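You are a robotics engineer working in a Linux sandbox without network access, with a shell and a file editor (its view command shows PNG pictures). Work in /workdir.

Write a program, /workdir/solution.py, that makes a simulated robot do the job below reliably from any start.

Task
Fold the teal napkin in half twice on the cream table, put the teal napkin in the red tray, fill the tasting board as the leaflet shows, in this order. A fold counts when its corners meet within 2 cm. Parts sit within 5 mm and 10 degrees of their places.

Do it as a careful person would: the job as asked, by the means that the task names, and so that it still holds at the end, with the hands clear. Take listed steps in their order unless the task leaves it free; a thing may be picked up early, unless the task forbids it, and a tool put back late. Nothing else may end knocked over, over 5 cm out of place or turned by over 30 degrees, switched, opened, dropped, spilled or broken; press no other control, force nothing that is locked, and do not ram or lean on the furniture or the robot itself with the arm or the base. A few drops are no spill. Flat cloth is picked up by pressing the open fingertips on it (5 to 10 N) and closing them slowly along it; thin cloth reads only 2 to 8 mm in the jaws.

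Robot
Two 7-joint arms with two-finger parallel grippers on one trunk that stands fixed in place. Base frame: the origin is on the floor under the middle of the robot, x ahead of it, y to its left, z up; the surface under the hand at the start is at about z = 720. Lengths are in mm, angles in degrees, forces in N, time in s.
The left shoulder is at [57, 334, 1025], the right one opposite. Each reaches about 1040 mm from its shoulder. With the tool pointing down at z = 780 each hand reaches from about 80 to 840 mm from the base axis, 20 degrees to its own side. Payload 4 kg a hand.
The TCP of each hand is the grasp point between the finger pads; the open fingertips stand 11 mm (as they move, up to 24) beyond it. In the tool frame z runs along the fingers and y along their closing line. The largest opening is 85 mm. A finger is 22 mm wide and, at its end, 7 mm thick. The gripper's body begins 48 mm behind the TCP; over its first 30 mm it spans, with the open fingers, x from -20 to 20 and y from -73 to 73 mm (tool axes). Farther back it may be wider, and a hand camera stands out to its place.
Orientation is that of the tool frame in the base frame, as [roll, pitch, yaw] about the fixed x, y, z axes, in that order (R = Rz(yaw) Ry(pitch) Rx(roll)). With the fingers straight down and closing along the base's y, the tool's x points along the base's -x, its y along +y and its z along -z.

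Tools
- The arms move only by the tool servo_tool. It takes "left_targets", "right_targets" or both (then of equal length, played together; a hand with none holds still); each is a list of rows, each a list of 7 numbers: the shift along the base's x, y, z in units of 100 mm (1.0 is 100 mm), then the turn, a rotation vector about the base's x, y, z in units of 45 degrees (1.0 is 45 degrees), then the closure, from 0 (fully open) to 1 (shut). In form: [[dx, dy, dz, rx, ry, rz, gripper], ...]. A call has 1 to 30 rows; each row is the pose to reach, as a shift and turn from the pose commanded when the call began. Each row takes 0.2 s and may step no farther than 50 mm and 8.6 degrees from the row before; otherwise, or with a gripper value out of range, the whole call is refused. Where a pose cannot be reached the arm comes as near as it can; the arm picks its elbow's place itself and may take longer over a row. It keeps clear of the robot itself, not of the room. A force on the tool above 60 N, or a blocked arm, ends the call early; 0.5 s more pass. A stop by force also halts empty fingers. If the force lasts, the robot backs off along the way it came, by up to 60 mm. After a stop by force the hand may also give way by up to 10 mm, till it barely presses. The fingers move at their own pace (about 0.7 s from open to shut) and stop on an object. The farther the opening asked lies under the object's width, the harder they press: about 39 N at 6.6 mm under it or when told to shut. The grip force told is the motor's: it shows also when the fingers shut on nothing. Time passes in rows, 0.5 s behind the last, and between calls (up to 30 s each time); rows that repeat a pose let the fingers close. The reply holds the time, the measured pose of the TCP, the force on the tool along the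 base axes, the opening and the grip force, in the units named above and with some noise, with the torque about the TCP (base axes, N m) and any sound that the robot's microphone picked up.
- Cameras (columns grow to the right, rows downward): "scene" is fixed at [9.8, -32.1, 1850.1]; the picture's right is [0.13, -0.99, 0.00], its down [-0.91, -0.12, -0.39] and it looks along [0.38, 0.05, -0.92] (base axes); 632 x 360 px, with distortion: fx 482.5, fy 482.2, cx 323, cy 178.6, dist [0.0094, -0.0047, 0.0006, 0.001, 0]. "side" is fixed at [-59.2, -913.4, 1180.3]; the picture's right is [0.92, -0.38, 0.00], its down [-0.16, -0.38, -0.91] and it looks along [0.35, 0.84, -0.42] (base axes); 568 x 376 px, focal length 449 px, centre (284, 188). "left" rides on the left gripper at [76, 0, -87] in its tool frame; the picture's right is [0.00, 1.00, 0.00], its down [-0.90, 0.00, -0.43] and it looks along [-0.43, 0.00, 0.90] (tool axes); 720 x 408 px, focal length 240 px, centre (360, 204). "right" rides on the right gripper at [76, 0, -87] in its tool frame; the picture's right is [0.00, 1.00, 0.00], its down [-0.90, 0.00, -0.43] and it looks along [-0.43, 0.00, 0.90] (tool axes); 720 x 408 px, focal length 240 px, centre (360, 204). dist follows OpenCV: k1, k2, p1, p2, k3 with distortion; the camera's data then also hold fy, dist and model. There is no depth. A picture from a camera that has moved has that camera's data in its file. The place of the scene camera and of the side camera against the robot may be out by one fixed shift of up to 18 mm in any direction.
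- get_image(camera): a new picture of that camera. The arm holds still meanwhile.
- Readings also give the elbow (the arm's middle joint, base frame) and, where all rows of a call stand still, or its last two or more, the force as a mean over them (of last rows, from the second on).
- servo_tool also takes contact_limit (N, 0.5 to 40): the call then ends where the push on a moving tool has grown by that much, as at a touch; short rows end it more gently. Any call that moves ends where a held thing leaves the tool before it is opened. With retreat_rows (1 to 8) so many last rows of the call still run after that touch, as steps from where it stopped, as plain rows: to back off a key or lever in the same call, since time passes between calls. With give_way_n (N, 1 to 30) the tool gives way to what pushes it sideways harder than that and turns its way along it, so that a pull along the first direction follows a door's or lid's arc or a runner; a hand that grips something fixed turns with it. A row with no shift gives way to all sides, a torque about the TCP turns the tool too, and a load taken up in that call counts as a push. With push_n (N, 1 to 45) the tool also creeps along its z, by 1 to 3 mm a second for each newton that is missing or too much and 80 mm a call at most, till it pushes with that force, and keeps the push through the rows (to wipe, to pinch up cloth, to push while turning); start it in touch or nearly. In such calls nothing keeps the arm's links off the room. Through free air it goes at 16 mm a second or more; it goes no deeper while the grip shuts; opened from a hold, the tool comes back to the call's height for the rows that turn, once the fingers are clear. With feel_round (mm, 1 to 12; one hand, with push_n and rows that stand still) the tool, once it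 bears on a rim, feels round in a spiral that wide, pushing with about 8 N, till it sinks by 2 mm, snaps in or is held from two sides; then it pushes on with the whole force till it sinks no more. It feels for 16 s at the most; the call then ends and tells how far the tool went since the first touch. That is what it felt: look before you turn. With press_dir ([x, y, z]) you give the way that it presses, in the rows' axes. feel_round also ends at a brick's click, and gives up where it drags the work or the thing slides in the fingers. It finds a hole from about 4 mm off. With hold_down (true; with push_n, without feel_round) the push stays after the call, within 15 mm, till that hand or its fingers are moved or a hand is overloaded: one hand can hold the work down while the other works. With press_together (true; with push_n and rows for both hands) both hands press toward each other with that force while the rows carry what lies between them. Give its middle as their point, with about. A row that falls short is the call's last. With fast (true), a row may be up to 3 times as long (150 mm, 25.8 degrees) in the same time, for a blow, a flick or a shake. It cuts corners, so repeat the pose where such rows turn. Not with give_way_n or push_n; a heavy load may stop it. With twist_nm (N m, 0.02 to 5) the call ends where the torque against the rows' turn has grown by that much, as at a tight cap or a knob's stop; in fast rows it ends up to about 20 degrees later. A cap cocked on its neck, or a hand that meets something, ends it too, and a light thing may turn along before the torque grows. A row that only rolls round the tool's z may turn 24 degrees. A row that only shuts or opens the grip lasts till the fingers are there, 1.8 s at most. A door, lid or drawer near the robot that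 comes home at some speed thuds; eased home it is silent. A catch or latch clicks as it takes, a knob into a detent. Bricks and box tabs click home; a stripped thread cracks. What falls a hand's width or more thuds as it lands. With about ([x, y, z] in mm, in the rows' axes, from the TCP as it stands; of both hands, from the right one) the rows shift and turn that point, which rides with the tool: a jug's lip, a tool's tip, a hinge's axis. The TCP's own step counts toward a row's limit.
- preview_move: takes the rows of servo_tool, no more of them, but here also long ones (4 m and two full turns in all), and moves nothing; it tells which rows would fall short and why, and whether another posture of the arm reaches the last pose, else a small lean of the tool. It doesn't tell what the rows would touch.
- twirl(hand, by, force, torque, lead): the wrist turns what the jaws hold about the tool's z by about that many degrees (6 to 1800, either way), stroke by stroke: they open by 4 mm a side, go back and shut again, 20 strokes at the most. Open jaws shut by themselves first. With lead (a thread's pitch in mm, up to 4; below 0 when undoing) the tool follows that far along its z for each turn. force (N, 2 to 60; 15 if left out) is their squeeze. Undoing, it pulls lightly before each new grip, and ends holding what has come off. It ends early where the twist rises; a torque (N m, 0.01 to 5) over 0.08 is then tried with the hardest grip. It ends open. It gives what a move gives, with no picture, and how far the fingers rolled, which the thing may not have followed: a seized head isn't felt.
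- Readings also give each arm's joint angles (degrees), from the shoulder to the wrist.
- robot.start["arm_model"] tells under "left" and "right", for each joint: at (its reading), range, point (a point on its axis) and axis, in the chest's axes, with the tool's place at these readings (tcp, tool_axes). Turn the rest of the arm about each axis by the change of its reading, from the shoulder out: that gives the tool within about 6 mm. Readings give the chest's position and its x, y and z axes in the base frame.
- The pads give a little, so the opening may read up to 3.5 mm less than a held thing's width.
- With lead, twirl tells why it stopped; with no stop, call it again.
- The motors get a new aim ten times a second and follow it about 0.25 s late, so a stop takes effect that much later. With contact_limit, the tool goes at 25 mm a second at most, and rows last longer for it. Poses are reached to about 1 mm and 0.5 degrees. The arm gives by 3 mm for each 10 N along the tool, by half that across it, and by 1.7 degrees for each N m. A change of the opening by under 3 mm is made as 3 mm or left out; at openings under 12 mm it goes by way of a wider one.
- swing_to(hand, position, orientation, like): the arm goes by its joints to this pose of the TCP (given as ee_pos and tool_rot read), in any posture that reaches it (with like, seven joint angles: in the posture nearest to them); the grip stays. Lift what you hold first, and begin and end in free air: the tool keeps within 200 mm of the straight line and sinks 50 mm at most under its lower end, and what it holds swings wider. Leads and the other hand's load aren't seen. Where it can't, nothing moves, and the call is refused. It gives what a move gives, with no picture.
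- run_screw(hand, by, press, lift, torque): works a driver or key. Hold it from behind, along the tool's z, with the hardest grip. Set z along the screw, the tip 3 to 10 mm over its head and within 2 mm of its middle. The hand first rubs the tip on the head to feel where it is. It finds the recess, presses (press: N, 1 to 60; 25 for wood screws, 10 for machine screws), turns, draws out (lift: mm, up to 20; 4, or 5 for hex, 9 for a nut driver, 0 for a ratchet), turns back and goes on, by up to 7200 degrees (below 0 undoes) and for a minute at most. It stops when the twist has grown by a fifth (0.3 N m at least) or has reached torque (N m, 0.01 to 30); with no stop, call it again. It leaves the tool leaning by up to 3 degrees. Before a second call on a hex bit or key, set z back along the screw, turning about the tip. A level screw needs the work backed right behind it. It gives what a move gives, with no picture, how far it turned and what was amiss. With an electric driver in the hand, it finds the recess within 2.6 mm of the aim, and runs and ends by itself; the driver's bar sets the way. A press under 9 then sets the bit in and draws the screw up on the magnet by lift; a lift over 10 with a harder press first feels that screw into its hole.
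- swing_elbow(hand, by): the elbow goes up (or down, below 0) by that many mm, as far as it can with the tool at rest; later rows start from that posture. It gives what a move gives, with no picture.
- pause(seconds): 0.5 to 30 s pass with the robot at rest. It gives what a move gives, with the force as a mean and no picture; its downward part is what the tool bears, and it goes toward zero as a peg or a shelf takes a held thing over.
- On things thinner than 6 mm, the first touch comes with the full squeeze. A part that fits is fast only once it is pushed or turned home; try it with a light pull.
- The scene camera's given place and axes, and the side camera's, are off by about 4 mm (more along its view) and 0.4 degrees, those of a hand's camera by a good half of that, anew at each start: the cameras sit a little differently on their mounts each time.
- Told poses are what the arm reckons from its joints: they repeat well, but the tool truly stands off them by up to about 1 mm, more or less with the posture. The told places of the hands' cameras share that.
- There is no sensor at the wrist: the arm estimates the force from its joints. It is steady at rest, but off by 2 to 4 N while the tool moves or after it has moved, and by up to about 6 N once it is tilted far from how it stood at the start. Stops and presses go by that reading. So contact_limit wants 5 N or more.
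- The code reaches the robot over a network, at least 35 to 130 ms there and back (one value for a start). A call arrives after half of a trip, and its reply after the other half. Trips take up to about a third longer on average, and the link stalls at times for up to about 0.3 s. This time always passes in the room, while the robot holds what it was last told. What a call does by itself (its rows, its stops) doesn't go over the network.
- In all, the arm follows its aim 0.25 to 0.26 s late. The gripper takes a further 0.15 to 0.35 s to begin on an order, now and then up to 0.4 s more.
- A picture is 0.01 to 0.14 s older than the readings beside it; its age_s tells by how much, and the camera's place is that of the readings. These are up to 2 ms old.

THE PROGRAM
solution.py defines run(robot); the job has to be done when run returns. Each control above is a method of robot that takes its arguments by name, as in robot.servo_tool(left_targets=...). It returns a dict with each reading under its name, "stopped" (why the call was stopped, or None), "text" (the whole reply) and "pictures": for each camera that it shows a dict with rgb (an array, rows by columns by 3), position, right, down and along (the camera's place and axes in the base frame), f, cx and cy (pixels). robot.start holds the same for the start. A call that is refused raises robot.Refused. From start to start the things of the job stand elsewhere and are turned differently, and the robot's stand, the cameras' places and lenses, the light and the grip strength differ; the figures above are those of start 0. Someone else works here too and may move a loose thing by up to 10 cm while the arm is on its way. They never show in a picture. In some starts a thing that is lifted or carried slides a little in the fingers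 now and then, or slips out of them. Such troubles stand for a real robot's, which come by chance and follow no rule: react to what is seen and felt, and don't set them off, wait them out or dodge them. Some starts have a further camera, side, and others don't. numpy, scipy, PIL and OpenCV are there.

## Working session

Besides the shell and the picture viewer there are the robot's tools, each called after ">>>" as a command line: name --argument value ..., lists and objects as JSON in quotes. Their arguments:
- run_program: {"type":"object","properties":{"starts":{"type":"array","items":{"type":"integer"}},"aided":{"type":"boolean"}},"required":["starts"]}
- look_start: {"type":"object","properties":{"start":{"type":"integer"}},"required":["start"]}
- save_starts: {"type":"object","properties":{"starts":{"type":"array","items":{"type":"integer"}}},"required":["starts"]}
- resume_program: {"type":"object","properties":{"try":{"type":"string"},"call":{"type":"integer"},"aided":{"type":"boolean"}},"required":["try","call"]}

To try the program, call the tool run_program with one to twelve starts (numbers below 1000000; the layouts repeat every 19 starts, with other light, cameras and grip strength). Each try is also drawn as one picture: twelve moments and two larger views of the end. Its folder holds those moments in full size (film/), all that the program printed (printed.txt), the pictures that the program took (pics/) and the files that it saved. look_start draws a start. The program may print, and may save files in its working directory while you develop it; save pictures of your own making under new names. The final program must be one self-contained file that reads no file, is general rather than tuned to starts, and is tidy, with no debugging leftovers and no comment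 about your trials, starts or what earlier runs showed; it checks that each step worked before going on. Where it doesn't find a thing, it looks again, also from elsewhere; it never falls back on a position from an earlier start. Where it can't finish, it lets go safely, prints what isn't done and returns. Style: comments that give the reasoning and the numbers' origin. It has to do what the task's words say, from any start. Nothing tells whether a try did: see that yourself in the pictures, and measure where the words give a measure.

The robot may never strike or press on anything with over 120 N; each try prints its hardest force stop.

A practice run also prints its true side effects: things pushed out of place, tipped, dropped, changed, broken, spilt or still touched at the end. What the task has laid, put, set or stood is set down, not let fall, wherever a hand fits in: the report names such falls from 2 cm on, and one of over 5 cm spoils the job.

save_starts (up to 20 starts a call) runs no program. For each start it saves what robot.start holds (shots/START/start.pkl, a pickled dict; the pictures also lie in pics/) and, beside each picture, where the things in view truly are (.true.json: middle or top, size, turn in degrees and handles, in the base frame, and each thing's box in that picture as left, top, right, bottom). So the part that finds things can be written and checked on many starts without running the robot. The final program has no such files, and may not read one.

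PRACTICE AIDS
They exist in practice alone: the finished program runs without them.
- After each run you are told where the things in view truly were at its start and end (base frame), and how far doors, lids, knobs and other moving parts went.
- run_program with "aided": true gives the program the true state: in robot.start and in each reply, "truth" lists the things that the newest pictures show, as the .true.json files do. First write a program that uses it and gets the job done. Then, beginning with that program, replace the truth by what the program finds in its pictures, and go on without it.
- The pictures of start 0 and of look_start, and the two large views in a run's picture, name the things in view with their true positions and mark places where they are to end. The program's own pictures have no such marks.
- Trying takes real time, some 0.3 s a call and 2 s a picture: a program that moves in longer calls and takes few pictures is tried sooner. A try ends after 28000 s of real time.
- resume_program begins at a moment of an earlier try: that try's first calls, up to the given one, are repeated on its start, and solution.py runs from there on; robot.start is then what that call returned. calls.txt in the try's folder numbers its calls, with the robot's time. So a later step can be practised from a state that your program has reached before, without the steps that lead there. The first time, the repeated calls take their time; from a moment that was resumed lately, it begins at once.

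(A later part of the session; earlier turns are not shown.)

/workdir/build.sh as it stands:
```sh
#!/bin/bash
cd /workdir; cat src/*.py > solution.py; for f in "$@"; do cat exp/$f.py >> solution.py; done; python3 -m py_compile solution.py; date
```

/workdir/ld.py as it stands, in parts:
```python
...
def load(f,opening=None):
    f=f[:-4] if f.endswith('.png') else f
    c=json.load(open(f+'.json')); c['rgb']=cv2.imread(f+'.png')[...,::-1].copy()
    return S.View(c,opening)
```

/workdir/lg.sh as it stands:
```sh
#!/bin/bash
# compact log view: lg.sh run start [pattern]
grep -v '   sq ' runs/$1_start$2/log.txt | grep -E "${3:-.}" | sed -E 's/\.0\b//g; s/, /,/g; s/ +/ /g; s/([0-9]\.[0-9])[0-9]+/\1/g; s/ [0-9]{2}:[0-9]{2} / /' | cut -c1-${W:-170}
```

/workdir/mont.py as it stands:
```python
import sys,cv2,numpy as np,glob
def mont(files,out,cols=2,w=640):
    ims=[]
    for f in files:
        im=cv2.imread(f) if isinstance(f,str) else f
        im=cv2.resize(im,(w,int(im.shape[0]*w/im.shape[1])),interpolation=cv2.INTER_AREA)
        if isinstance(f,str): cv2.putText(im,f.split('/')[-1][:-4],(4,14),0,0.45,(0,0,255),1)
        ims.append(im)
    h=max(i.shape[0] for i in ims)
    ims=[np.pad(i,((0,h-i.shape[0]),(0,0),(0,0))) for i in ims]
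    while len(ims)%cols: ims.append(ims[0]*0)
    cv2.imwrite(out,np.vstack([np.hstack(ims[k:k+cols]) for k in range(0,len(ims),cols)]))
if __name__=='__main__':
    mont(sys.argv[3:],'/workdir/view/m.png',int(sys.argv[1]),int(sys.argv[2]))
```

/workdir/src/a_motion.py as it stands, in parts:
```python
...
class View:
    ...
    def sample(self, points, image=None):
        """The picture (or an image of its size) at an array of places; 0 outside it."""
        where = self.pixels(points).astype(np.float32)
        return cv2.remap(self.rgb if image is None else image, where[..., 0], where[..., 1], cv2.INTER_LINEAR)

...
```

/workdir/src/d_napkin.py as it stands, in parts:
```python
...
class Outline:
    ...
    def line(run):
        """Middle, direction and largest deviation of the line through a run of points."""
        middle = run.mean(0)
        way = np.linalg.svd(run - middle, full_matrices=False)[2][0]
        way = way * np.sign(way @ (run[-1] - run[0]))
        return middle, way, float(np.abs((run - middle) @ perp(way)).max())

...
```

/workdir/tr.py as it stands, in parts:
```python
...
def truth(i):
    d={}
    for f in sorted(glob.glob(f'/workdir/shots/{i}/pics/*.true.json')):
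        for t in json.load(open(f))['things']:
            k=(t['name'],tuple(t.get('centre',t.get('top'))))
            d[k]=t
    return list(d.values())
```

View /workdir/view/m.png

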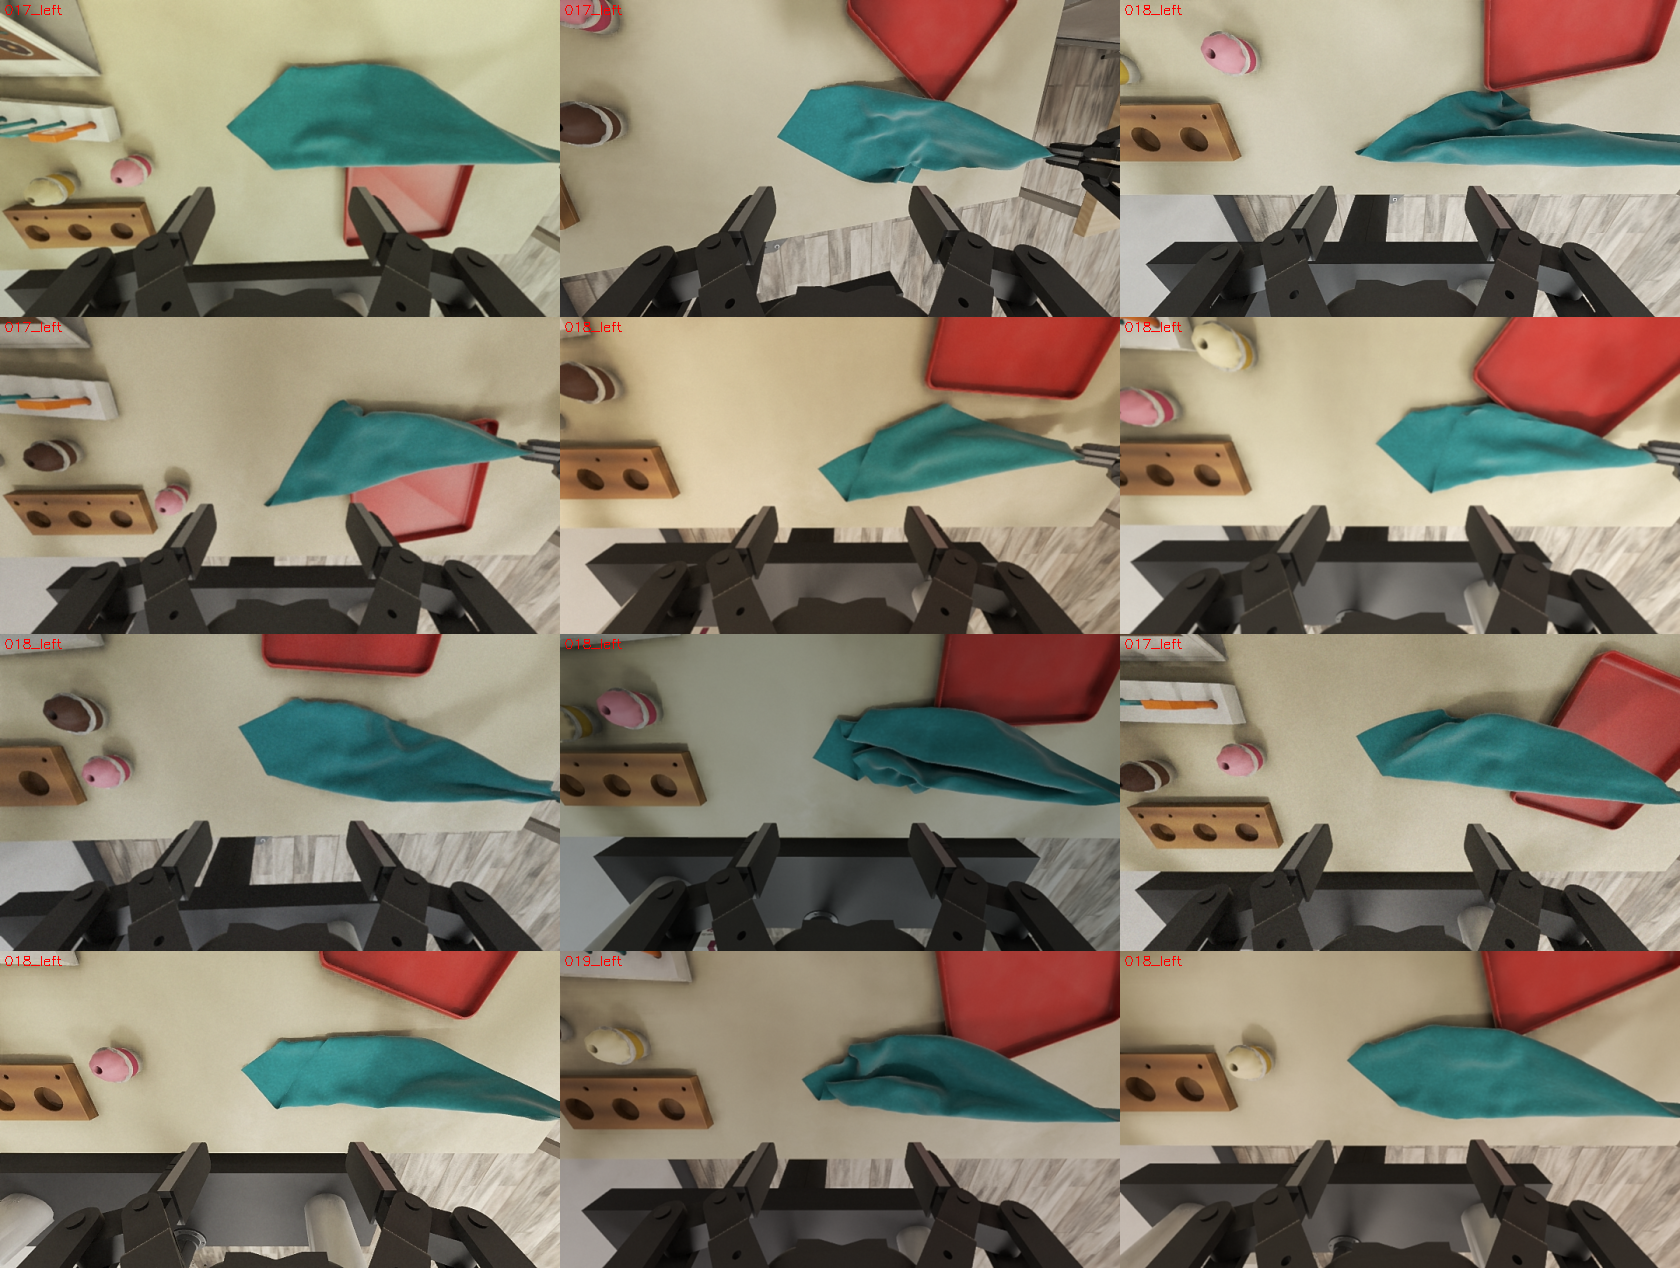

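```bash
cd /workdir; cat exp/e3.py; ls runs/005_start0/pics/*.png; cat tr.py ld.py; python3 -c "
import tr
for t in tr.truth(0): print({k:v for k,v in t.items() if k not in('box',)})
" | cut -c1-330
```

```text
def run(robot):
    a=X(robot); home(a)
    rk=a.thing('garnish rack'); bd=a.thing('tasting board'); num=a.thing('table number'); v=a.thing('vanilla taster')
    r=np.array(rk['centre']); b=np.array(bd['centre']); n=np.array(num['centre']); v=np.array(v['centre'])
    for p in [Pose([b[0]+60,b[1]-120,1050],90),Pose([b[0]+60,b[1]+60,1050],90),Pose([n[0],n[1]-10,850],90),Pose([r[0],r[1]+70,850],90),Pose([r[0]-60,r[1]+60,860],0,(20,0)),Pose([r[0]-60,r[1]-70,860],0,(20,0)),Pose([v[0],v[1],830],0),Pose([b[0]+30,b[1]+60,800],90),Pose([b[0]+30,b[1]+60,800],0)]:
        a.move({'left':p}); a.picture('left'); a.st('left')
    for t in a.truth: print(t)
runs/005_start0/pics/000_left.png
runs/005_start0/pics/000_right.png
runs/005_start0/pics/000_scene.png
runs/005_start0/pics/000_side.png
runs/005_start0/pics/004_left.png
runs/005_start0/pics/006_left.png
runs/005_start0/pics/009_left.png
runs/005_start0/pics/011_left.png
runs/005_start0/pics/014_left.png
runs/005_start0/pics/016_left.png
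runs/005_start0/pics/018_left.png
runs/005_start0/pics/021_left.png
runs/005_start0/pics/023_left.png
import json,glob
def truth(i):
    d={}
    for f in sorted(glob.glob(f'/workdir/shots/{i}/pics/*.true.json')):
        for t in json.load(open(f))['things']:
            k=(t['name'],tuple(t.get('centre',t.get('top'))))
            d[k]=t
    return list(d.values())
import json, cv2, numpy as np
import solution as S
def load(f,opening=None):
    f=f[:-4] if f.endswith('.png') else f
    c=json.load(open(f+'.json')); c['rgb']=cv2.imread(f+'.png')[...,::-1].copy()
    return S.View(c,opening)
{'name': 'teal napkin', 'centre': [493.0, -136.0, 740.0], 'corners': [[473.0, -231.0, 721.0], [559.0, -69.0, 721.0], [496.0, -26.0, 721.0], [394.0, -155.0, 721.0]], 'top_z': 778.0, 'own_corners': [[496.0, -26.0, 721.0], [550.0, -143.0, 739.0], [552.0, -195.0, 721.0], [437.0, -163.0, 721.0]], 'lies_open': 0.21}
{'name': 'cream table', 'top': [505.0, -100.0, 720.0], 'size': [1290.0, 610.0], 'yaw': -90.0}
{'name': 'red tray', 'top': [384.0, -403.0, 724.0], 'size': [224.0, 224.0], 'yaw': -84.0}
{'name': 'vanilla taster', 'centre': [428.0, 224.0, 750.0], 'size': [49.0, 49.0, 60.0], 'yaw': 161.0, 'tilt': 0, 'foot_top_z': [720.0, 780.0]}
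{'name': 'wafer roll', 'centre': [557.0, 356.0, 762.0], 'size': [10.0, 10.0, 70.0], 'yaw': -95.0, 'tilt': 0, 'foot_top_z': [727.0, 797.0]}
{'name': 'gelato spoon', 'centre': [547.0, 237.0, 771.0], 'size': [18.0, 6.0, 88.0], 'yaw': -95.0, 'tilt': 0, 'foot_top_z': [727.0, 815.0]}
{'name': 'strawberry taster', 'centre': [460.0, 82.0, 750.0], 'size': [49.0, 49.0, 60.0], 'yaw': -44.0, 'tilt': 0, 'foot_top_z': [720.0, 780.0]}
{'name': 'wafer roll', 'centre': [554.0, 317.0, 762.0], 'size': [10.0, 10.0, 70.0], 'yaw': -95.0, 'tilt': 0, 'foot_top_z': [727.0, 797.0]}
{'name': 'gelato spoon', 'centre': [543.0, 197.0, 771.0], 'size': [18.0, 6.0, 88.0], 'yaw': -95.0, 'tilt': 0, 'foot_top_z': [727.0, 815.0]}
{'name': 'chocolate taster', 'centre': [466.0, 393.0, 750.0], 'size': [49.0, 49.0, 60.0], 'yaw': 99.0, 'tilt': 0, 'foot_top_z': [720.0, 780.0]}
{'name': 'wafer roll', 'centre': [550.0, 277.0, 762.0], 'size': [10.0, 10.0, 70.0], 'yaw': -95.0, 'tilt': 0, 'foot_top_z': [727.0, 797.0]}
{'name': 'gelato spoon', 'centre': [540.0, 157.0, 771.0], 'size': [18.0, 6.0, 88.0], 'yaw': -95.0, 'tilt': 0, 'foot_top_z': [727.0, 815.0]}
{'name': 'table number', 'centre': [536.0, 117.0, 771.0], 'size': [28.0, 9.0, 88.0], 'yaw': -95.0, 'tilt': 0, 'foot_top_z': [727.0, 815.0]}
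{'name': 'garnish rack', 'centre': [547.0, 237.0, 734.0], 'size': [275.0, 50.0, 29.0], 'yaw': -95.0, 'tilt': 0, 'foot_top_z': [720.0, 749.0]}
{'name': 'tasting leaflet', 'centre': [699.0, 310.0, 853.0], 'size': [420.0, 193.0, 265.0], 'yaw': -90.0, 'tilt': 0, 'foot_top_z': [720.0, 985.0]}
{'name': 'tasting board', 'centre': [330.0, 225.0, 730.0], 'size': [245.0, 96.0, 20.0], 'yaw': -90.0, 'tilt': 0, 'foot_top_z': [720.0, 740.0]}
```

```bash
cd /workdir; for r in 019 020 021 022; do echo == $r; W=200 ./lg.sh $r 12 "off|open|down|box" | tail -8; done
```

```text
== 019
245.7 open [[248,-205,726],[255,-198,725],[347,100,736],[273,103,721]] 01 12 23 30 02 13: 10 312 76 309 321 302 top 743
247.2 off [[248,-205,726],[255,-198,725],[347,100,736],[273,103,721]] 01 12 23 30 02 13: 10 312 76 309 321 302 top 743
box [324. -61.] [327. 143.] 87 44333.6 [[385,-216,721],[402,100,729],[273,103,721],[248,-205,726]]
box [453. -33.] [323. 144.] 0 43895.7 [[297,-100,721],[613,-97,729],[605,31,721],[299,37,727]]
290 down [[268,-7,727],[287,-5,723],[459,-22,743],[347,32,743]] 01 12 23 30 02 13: 20 174 124 90 192 73 top 767
292.3 open [[268,-7,727],[287,-5,723],[463,-24,734],[355,21,750]] 01 12 23 30 02 13: 20 177 118 94 196 78 top 757
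293.8 off [[268,-7,727],[287,-5,723],[463,-24,734],[355,21,750]] 01 12 23 30 02 13: 20 177 118 94 196 78 top 757
box [379. -18.] [185. 155.] 37 26033.3 [[347,-119,721],[491,-13,738],[402,99,721],[268,-7,727]]
== 020
box [324. -61.] [326. 144.] 87 44697.2 [[385,-216,721],[403,100,728],[259,101,725],[249,-206,726]]
276.8 down [[392,4,721],[378,-4,720],[368,40,721],[409,21,721]] 01 12 23 30 02 13: 16 45 45 24 43 40 top 774
278.7 open [[391,6,721],[378,-4,720],[371,41,721],[409,21,721]] 01 12 23 30 02 13: 16 46 43 23 40 40 top 767
281.4 off [[391,6,721],[378,-4,720],[370,41,721],[409,21,721]] 01 12 23 30 02 13: 16 46 44 23 41 40 top 761
box [419. -52.] [175. 172.] 75 26266.0 [[465,-135,749],[504,15,722],[356,44,722],[317,-107,724]]
== 021
box [323. -61.] [327. 144.] 87 44706.4 [[385,-216,721],[403,100,728],[259,101,725],[249,-206,726]]
box [423. -34.] [147. 323.] 90 44828.9 [[268,-99,721],[582,-105,726],[579,39,723],[270,38,726]]
305 down [[356,39,721],[359,52,721],[433,27,732],[364,27,721]] 01 12 23 30 02 13: 13 79 70 14 79 25 top 762
306.9 open [[356,39,721],[359,53,721],[433,28,733],[363,28,721]] 01 12 23 30 02 13: 14 79 71 13 79 25 top 752
309.6 off [[359,41,721],[370,59,721],[435,29,732],[366,29,721]] 01 12 23 30 02 13: 21 72 70 14 78 30 top 751
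box [436. -30.] [160. 167.] 86 24246.7 [[512,-101,720],[519,35,746],[370,59,721],[353,-99,727]]
== 022
280.7 open [[420,-219,729],[414,-212,758],[437,94,735],[450,78,737]] 01 12 23 30 02 13: 30 308 21 299 314 293 top 758
283.3 off [[420,-219,729],[414,-212,758],[437,94,735],[450,78,737]] 01 12 23 30 02 13: 30 308 21 299 314 293 top 758
box [377. -67.] [328. 161.] 86 48503.3 [[420,-219,729],[437,94,735],[314,93,732],[288,-214,730]]
box [423. -31.] [160. 325.] 90 48738.9 [[265,-102,721],[584,-81,735],[573,45,733],[267,51,729]]
352.8 down [[396,-202,729],[379,-188,748],[388,-185,721],[376,-174,722]] 01 12 23 30 02 13: 29 29 16 35 20 30 top 799
354.7 open [[396,-202,728],[378,-188,747],[388,-185,721],[376,-173,722]] 01 12 23 30 02 13: 30 28 17 36 20 29 top 796
357.3 off [[396,-202,729],[378,-188,747],[388,-185,721],[376,-173,722]] 01 12 23 30 02 13: 29 28 17 36 20 29 top 797
box [ 395. -106.] [163. 150.] 44 18796.6 [[396,-202,729],[500,-99,741],[376,-21,736],[291,-110,730]]
```

```bash
cd /workdir; python3 mont.py 2 720 runs/005_start0/pics/00[469]_left.png runs/005_start0/pics/01[1468]_left.png runs/005_start0/pics/02[13]_left.png; cat runs/005_start0/printed.txt | cut -c1-200 | head -12
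```

```text
home t=3.7 left p=[ 399.5  279.6 1080. ] yaw=90.1 lean=[0.3 0.1] F=[0.9 0.4 0.7] w=85.2 q=[-5.0, 5.0, -14.0, 95.0, 1.0, 80.0, 80.0]
 t=5.3 left p=[ 390.   104.6 1049.7] yaw=89.7 lean=[-0.4 -0.1] F=[ 1.2 -0.1  1.2] w=85.2 q=[18.0, 14.0, -21.0, 90.0, 5.0, 77.0, 51.0]
 t=7.7 left p=[ 391.3  285.2 1050.4] yaw=90.1 lean=[0.2 0.2] F=[0.  0.7 0.8] w=85.2 q=[-3.0, 5.0, -11.0, 101.0, 1.0, 74.0, 81.0]
 t=10.7 left p=[535.5 108.1 850.6] yaw=90.2 lean=[-0.1 -0.2] F=[-0.1 -0.7  0.2] w=85.2 q=[17.0, 41.0, -12.0, 86.0, 10.0, 54.0, 57.0]
 t=12.4 left p=[546.7 307.1 850.7] yaw=90.0 lean=[-0.1 -0.3] F=[ 0.  -0.2  1.4] w=85.2 q=[-6.0, 37.0, -14.0, 94.0, 10.0, 50.0, 79.0]
 t=16.5 left p=[487.7 296.6 858.9] yaw=-0.0 lean=[20.2 -0.2] F=[0.4 2.7 1.1] w=85.2 q=[-14.0, 24.0, -25.0, 126.0, 47.0, 17.0, 129.0]
 t=17.9 left p=[486.6 166.8 859.8] yaw=0.0 lean=[20.2 -0. ] F=[1.1 0.8 0.6] w=85.2 q=[12.0, 26.0, -19.0, 119.0, 48.0, 25.0, 110.0]
 t=19.2 left p=[427.4 223.7 830.5] yaw=-0.3 lean=[0.1 0.1] F=[0.  0.3 0.4] w=85.2 q=[-9.0, 33.0, -35.0, 115.0, 29.0, 40.0, 136.0]
 t=22.5 left p=[360.6 285.7 799.4] yaw=90.2 lean=[ 0.1 -0.1] F=[ 0.6 -0.1  0.8] w=85.2 q=[2.0, 27.0, -8.0, 132.0, 10.0, 22.0, 71.0]
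 t=25.8 left p=[360.2 285.1 800. ] yaw=-0.2 lean=[0.  0.2] F=[0.1 0.  1. ] w=85.2 q=[-16.0, 31.0, -33.0, 131.0, 38.0, 28.0, 133.0]
{'name': 'teal napkin', 'centre': [493.0, -136.0, 740.0], 'corners': [[473.0, -231.0, 721.0], [559.0, -69.0, 721.0], [496.0, -26.0, 721.0], [394.0, -155.0, 721.0]], 'top_z': 778.0, 'own_corners': [[49
{'name': 'cream table', 'top': [505.0, -100.0, 720.0], 'size': [1290.0, 610.0], 'yaw': -90.0}
```

View /workdir/view/m.png

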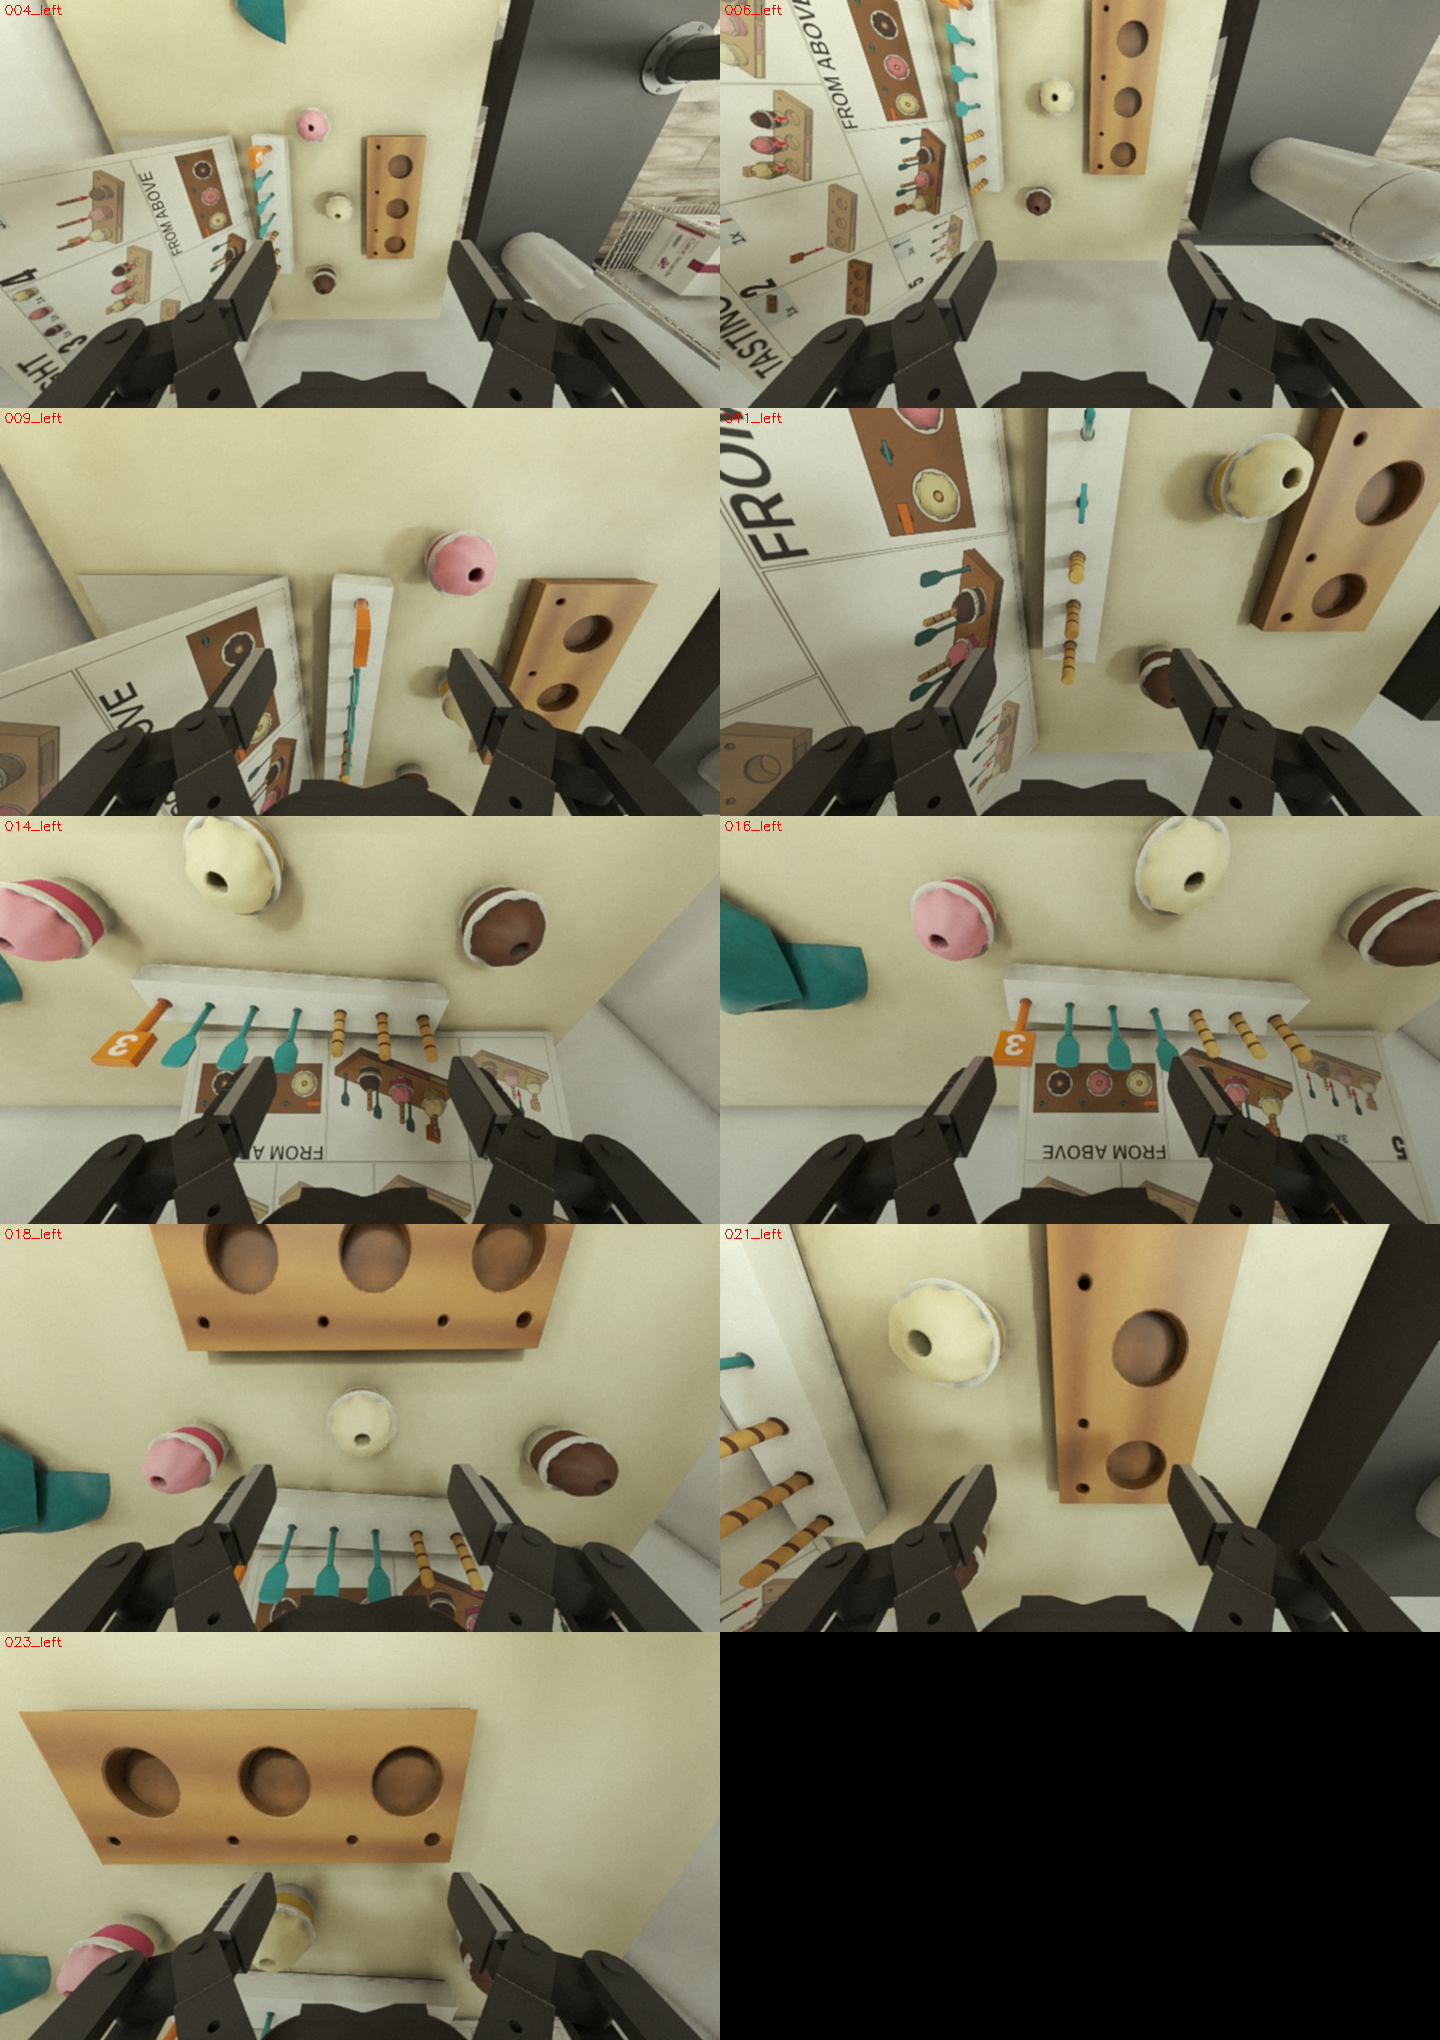

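```bash
cd /workdir; ./build.sh; cat > /tmp/rect.py <<'E'
import sys; sys.path.insert(0,'/workdir')
import ld, numpy as np, cv2, solution as S
from mont import mont
ims=[]
for f in ('023','018','021'):
    v=ld.load(f'runs/005_start0/pics/{f}_left.png',85)
    s=5
    ys=225+135-np.arange(0,270*s)/s; xs=330+60-np.arange(0,120*s)/s
    P=np.stack(list(np.meshgrid(xs,ys,indexing='ij'))+[np.full((len(xs),len(ys)),740.)],-1)
    im=v.sample(P)[...,::-1].copy()
    for y in range(-130,131,10): cv2.line(im,(int((135-y)*s),0),(int((135-y)*s),8 if y%50 else 20),(255,0,0))
    for x in range(-60,61,10): cv2.line(im,(0,int((60-x)*s)),(8 if x%50 else 20,int((60-x)*s)),(255,0,0))
    ims.append(im)
cv2.imwrite('view/m.png',np.vstack(ims))
E
python3 /tmp/rect.py
```

```text
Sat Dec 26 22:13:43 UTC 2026
```

View /workdir/view/m.png

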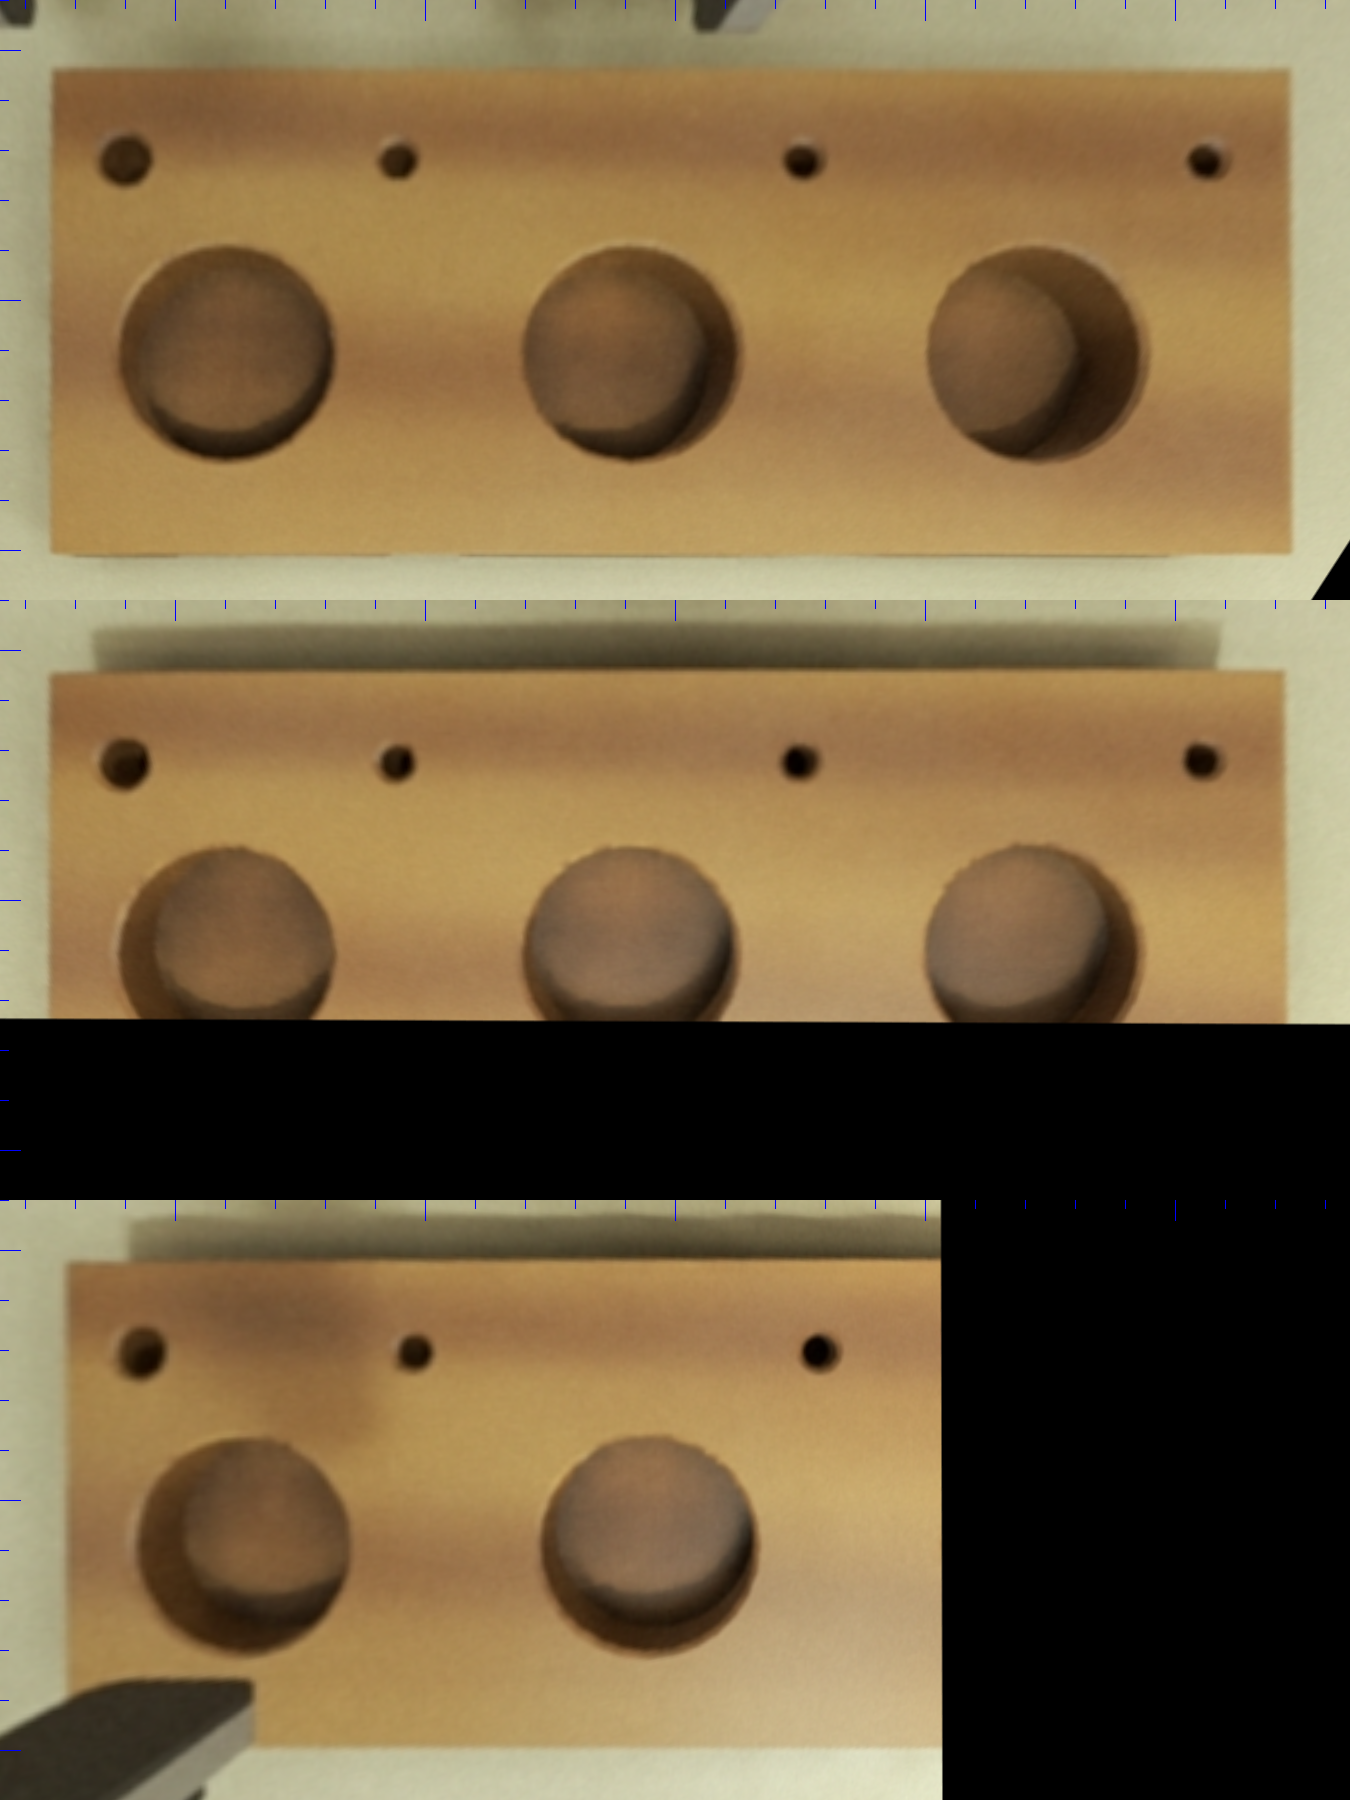

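```bash
cd /workdir; for r in runs/011_* runs/012_*; do echo == $r; grep -E "fan|tent|span|trailed|SETBACK" $r/log.txt | sed -E 's/\.0\b//g; s/, /,/g; s/ +/ /g; s/([0-9]\.[0-9])[0-9]+/\1/g; s/ [0-9]{2}:[0-9]{2} / /' | cut -c1-130 | head -7; done; head -30 runs/011_start12/calls.txt | cut -c1-150
```

```text
== runs/011_start1
38.2 fan NAP ([[530,-568,776],[603,-402,721],[514,-288,723],[480,-416,726]],0.3,793)
SETBACK the napkin's corner is no longer where it was
SETBACK the napkin's corner is no longer where it was
SETBACK the napkin's corner is no longer where it was
190.8 fan NAP ([[478,-320,730],[489,-463,720],[528,-564,768],[505,-403,753]],0.3,786)
229.7 fan NAP ([[530,-576,784],[498,-484,721],[507,-282,727],[568,-372,730]],0.3,790)
== runs/011_start10
35.5 fan NAP ([[488,-472,778],[482,-357,721],[468,-166,723],[543,-282,731]],0.3,785)
75.5 fan NAP ([[543,-152,721],[540,-292,735],[487,-469,769],[458,-245,743]],0.3,778)
120.1 fan NAP ([[487,-471,771],[473,-305,723],[486,-209,721],[523,-313,725]],0.3,791)
165.1 fan NAP ([[412,-120,730],[497,-288,721],[488,-512,773],[495,-399,720]],0.3,780)
span 322.3
199.8 tent NAP ([[674,-82,721],[594,-206,724],[650,-433,763],[455,-251,728]],0.4,769)
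span2 234.8
== runs/011_start12
SETBACK the fingers shut on no cloth
64.8 fan NAP ([[328,-340,781],[319,-169,721],[388,-25,721],[300,-191,721]],0.3,781)
SETBACK the fingers shut on no cloth
130 fan NAP ([[327,-372,763],[335,-169,722],[371,58,722],[315,-228,720]],0.3,783)
span 345.4
159.3 tent NAP ([[487,-331,753],[381,-79,728],[521,76,723],[298,-138,721]],0.5,775)
span2 245.3
== runs/011_start14
SETBACK the fingers shut on no cloth
SETBACK the fingers shut on no cloth
79.6 fan NAP ([[450,-452,737],[356,-239,721],[434,-59,721],[471,-276,722]],0.3,780)
span 312.3
118.2 tent NAP ([[583,-392,741],[508,-136,726],[666,-81,735],[496,-121,721]],0.3,770)
SETBACK the arm fell short of its aim
== runs/011_start15
39.3 fan NAP ([[346,-522,780],[269,-379,732],[425,-197,723],[308,-377,721]],0.3,780)
span 275.8
68.5 tent NAP ([[480,-409,769],[359,-234,722],[498,-117,721],[298,-319,726]],0.5,769)
121.2 trailed NAP ([[359,-318,721],[515,-101,728],[518,-89,752],[509,-368,753]],0.3,778)
SETBACK the arm fell short of its aim
== runs/011_start16
SETBACK stopped in row 5 (left hand): the held thing left the tool; the commanded pose is now the measured one
87.7 trailed NAP ([[653,-42,772],[439,-39,721],[340,-274,727],[592,-278,751]],0.7,775)
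SETBACK the arm fell short of its aim
== runs/011_start18
37.8 fan NAP ([[380,-435,780],[432,-294,723],[406,-114,724],[348,-291,721]],0.3,780)
76.8 fan NAP ([[506,-110,721],[282,-244,730],[380,-437,765],[398,-273,721]],0.3,772)
span 306.0
105.8 tent NAP ([[508,-27,721],[399,-117,743],[514,-352,754],[364,-229,721]],0.5,762)
149.4 fan NAP ([[406,-99,727],[313,-181,728],[380,-457,777],[383,-263,728]],0.3,785)
SETBACK the fingers shut on no cloth
213.6 fan NAP ([[429,-106,727],[309,-256,726],[379,-469,777],[415,-293,721]],0.3,794)
== runs/011_start2
46.9 fan NAP ([[481,-441,782],[446,-252,729],[545,-133,723],[431,-249,738]],0.2,785)
85.5 fan NAP ([[499,-239,725],[412,-354,727],[466,-418,737],[508,-307,773]],0.2,792)
131.2 fan NAP ([[481,-435,781],[402,-291,721],[496,-128,721],[413,-370,721]],0.3,782)
173.1 fan NAP ([[484,-174,721],[481,-249,769],[486,-435,758],[534,-235,723]],0.3,784)
212.1 fan NAP ([[466,-145,724],[484,-260,746],[481,-416,775],[459,-243,736]],0.3,792)
262.9 trailed NAP ([[560,24,723],[468,-254,721],[608,-248,784],[560,-85,746]],0.4,784)
== runs/011_start6
47.4 fan NAP ([[420,-406,779],[372,-204,721],[465,-66,722],[392,-240,721]],0.4,779)
span 308.5
85.5 tent NAP ([[557,-325,770],[460,-106,723],[574,-84,721],[378,-157,721]],0.4,770)
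span2 245.9
151.4 fan NAP ([[473,-167,738],[465,-190,745],[420,-405,769],[466,-235,725]],0.2,784)
206.7 trailed NAP ([[502,68,721],[583,-7,721],[606,-237,762],[516,-90,720]],0.2,773)
256.1 fan NAP ([[447,-112,721],[419,-301,720],[419,-412,778],[356,-362,734]],0.3,791)
== runs/011_start7
48.2 fan NAP ([[395,-417,784],[435,-354,743],[330,-171,721],[437,-270,721]],0.3,785)
span2 260.6
SETBACK the napkin's corner is no longer where it was
SETBACK stopped in row 5 (left hand): the held thing left the tool; the commanded pose is now the measured one
SETBACK stopped in row 3 (left hand): the held thing left the tool; the commanded pose is now the measured one
233.9 trailed NAP ([[321,-296,725],[576,-280,743],[571,14,731],[327,8,721]],0.7,772)
== runs/012_start10
fan [121. 313. 206.] drop [59. 46. 28.] w 2 57.3 59:43
== runs/012_start18
== runs/012_start2
fan [154. 328. 134.] drop [59. 48. 59.] w 1.9 60.3 59:18
== runs/012_start7
fan [131. 296. 135.] drop [60. 59. 58.] w 2.2 74.6 00:02
1 13.4 s swing_to
2 13.6 s get_image
3 18.1 s servo_tool
4 18.2 s get_image
5 23.4 s servo_tool
6 23.4 s get_image
7 24.9 s servo_tool
8 26.2 s servo_tool
9 29.0 s servo_tool
10 30.6 s servo_tool
11 32.7 s servo_tool
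12 34.1 s servo_tool
13 38.3 s servo_tool
14 38.3 s get_image
15 41.9 s servo_tool
16 41.9 s get_image
17 43.6 s servo_tool
18 45.0 s servo_tool
19 48.4 s servo_tool
20 50.0 s servo_tool
21 54.5 s servo_tool
22 60.7 s servo_tool
23 64.8 s servo_tool
24 64.8 s get_image
25 66.0 s servo_tool
26 67.8 s servo_tool
27 69.2 s servo_tool
28 73.1 s servo_tool
29 76.5 s servo_tool
30 76.5 s get_image
```

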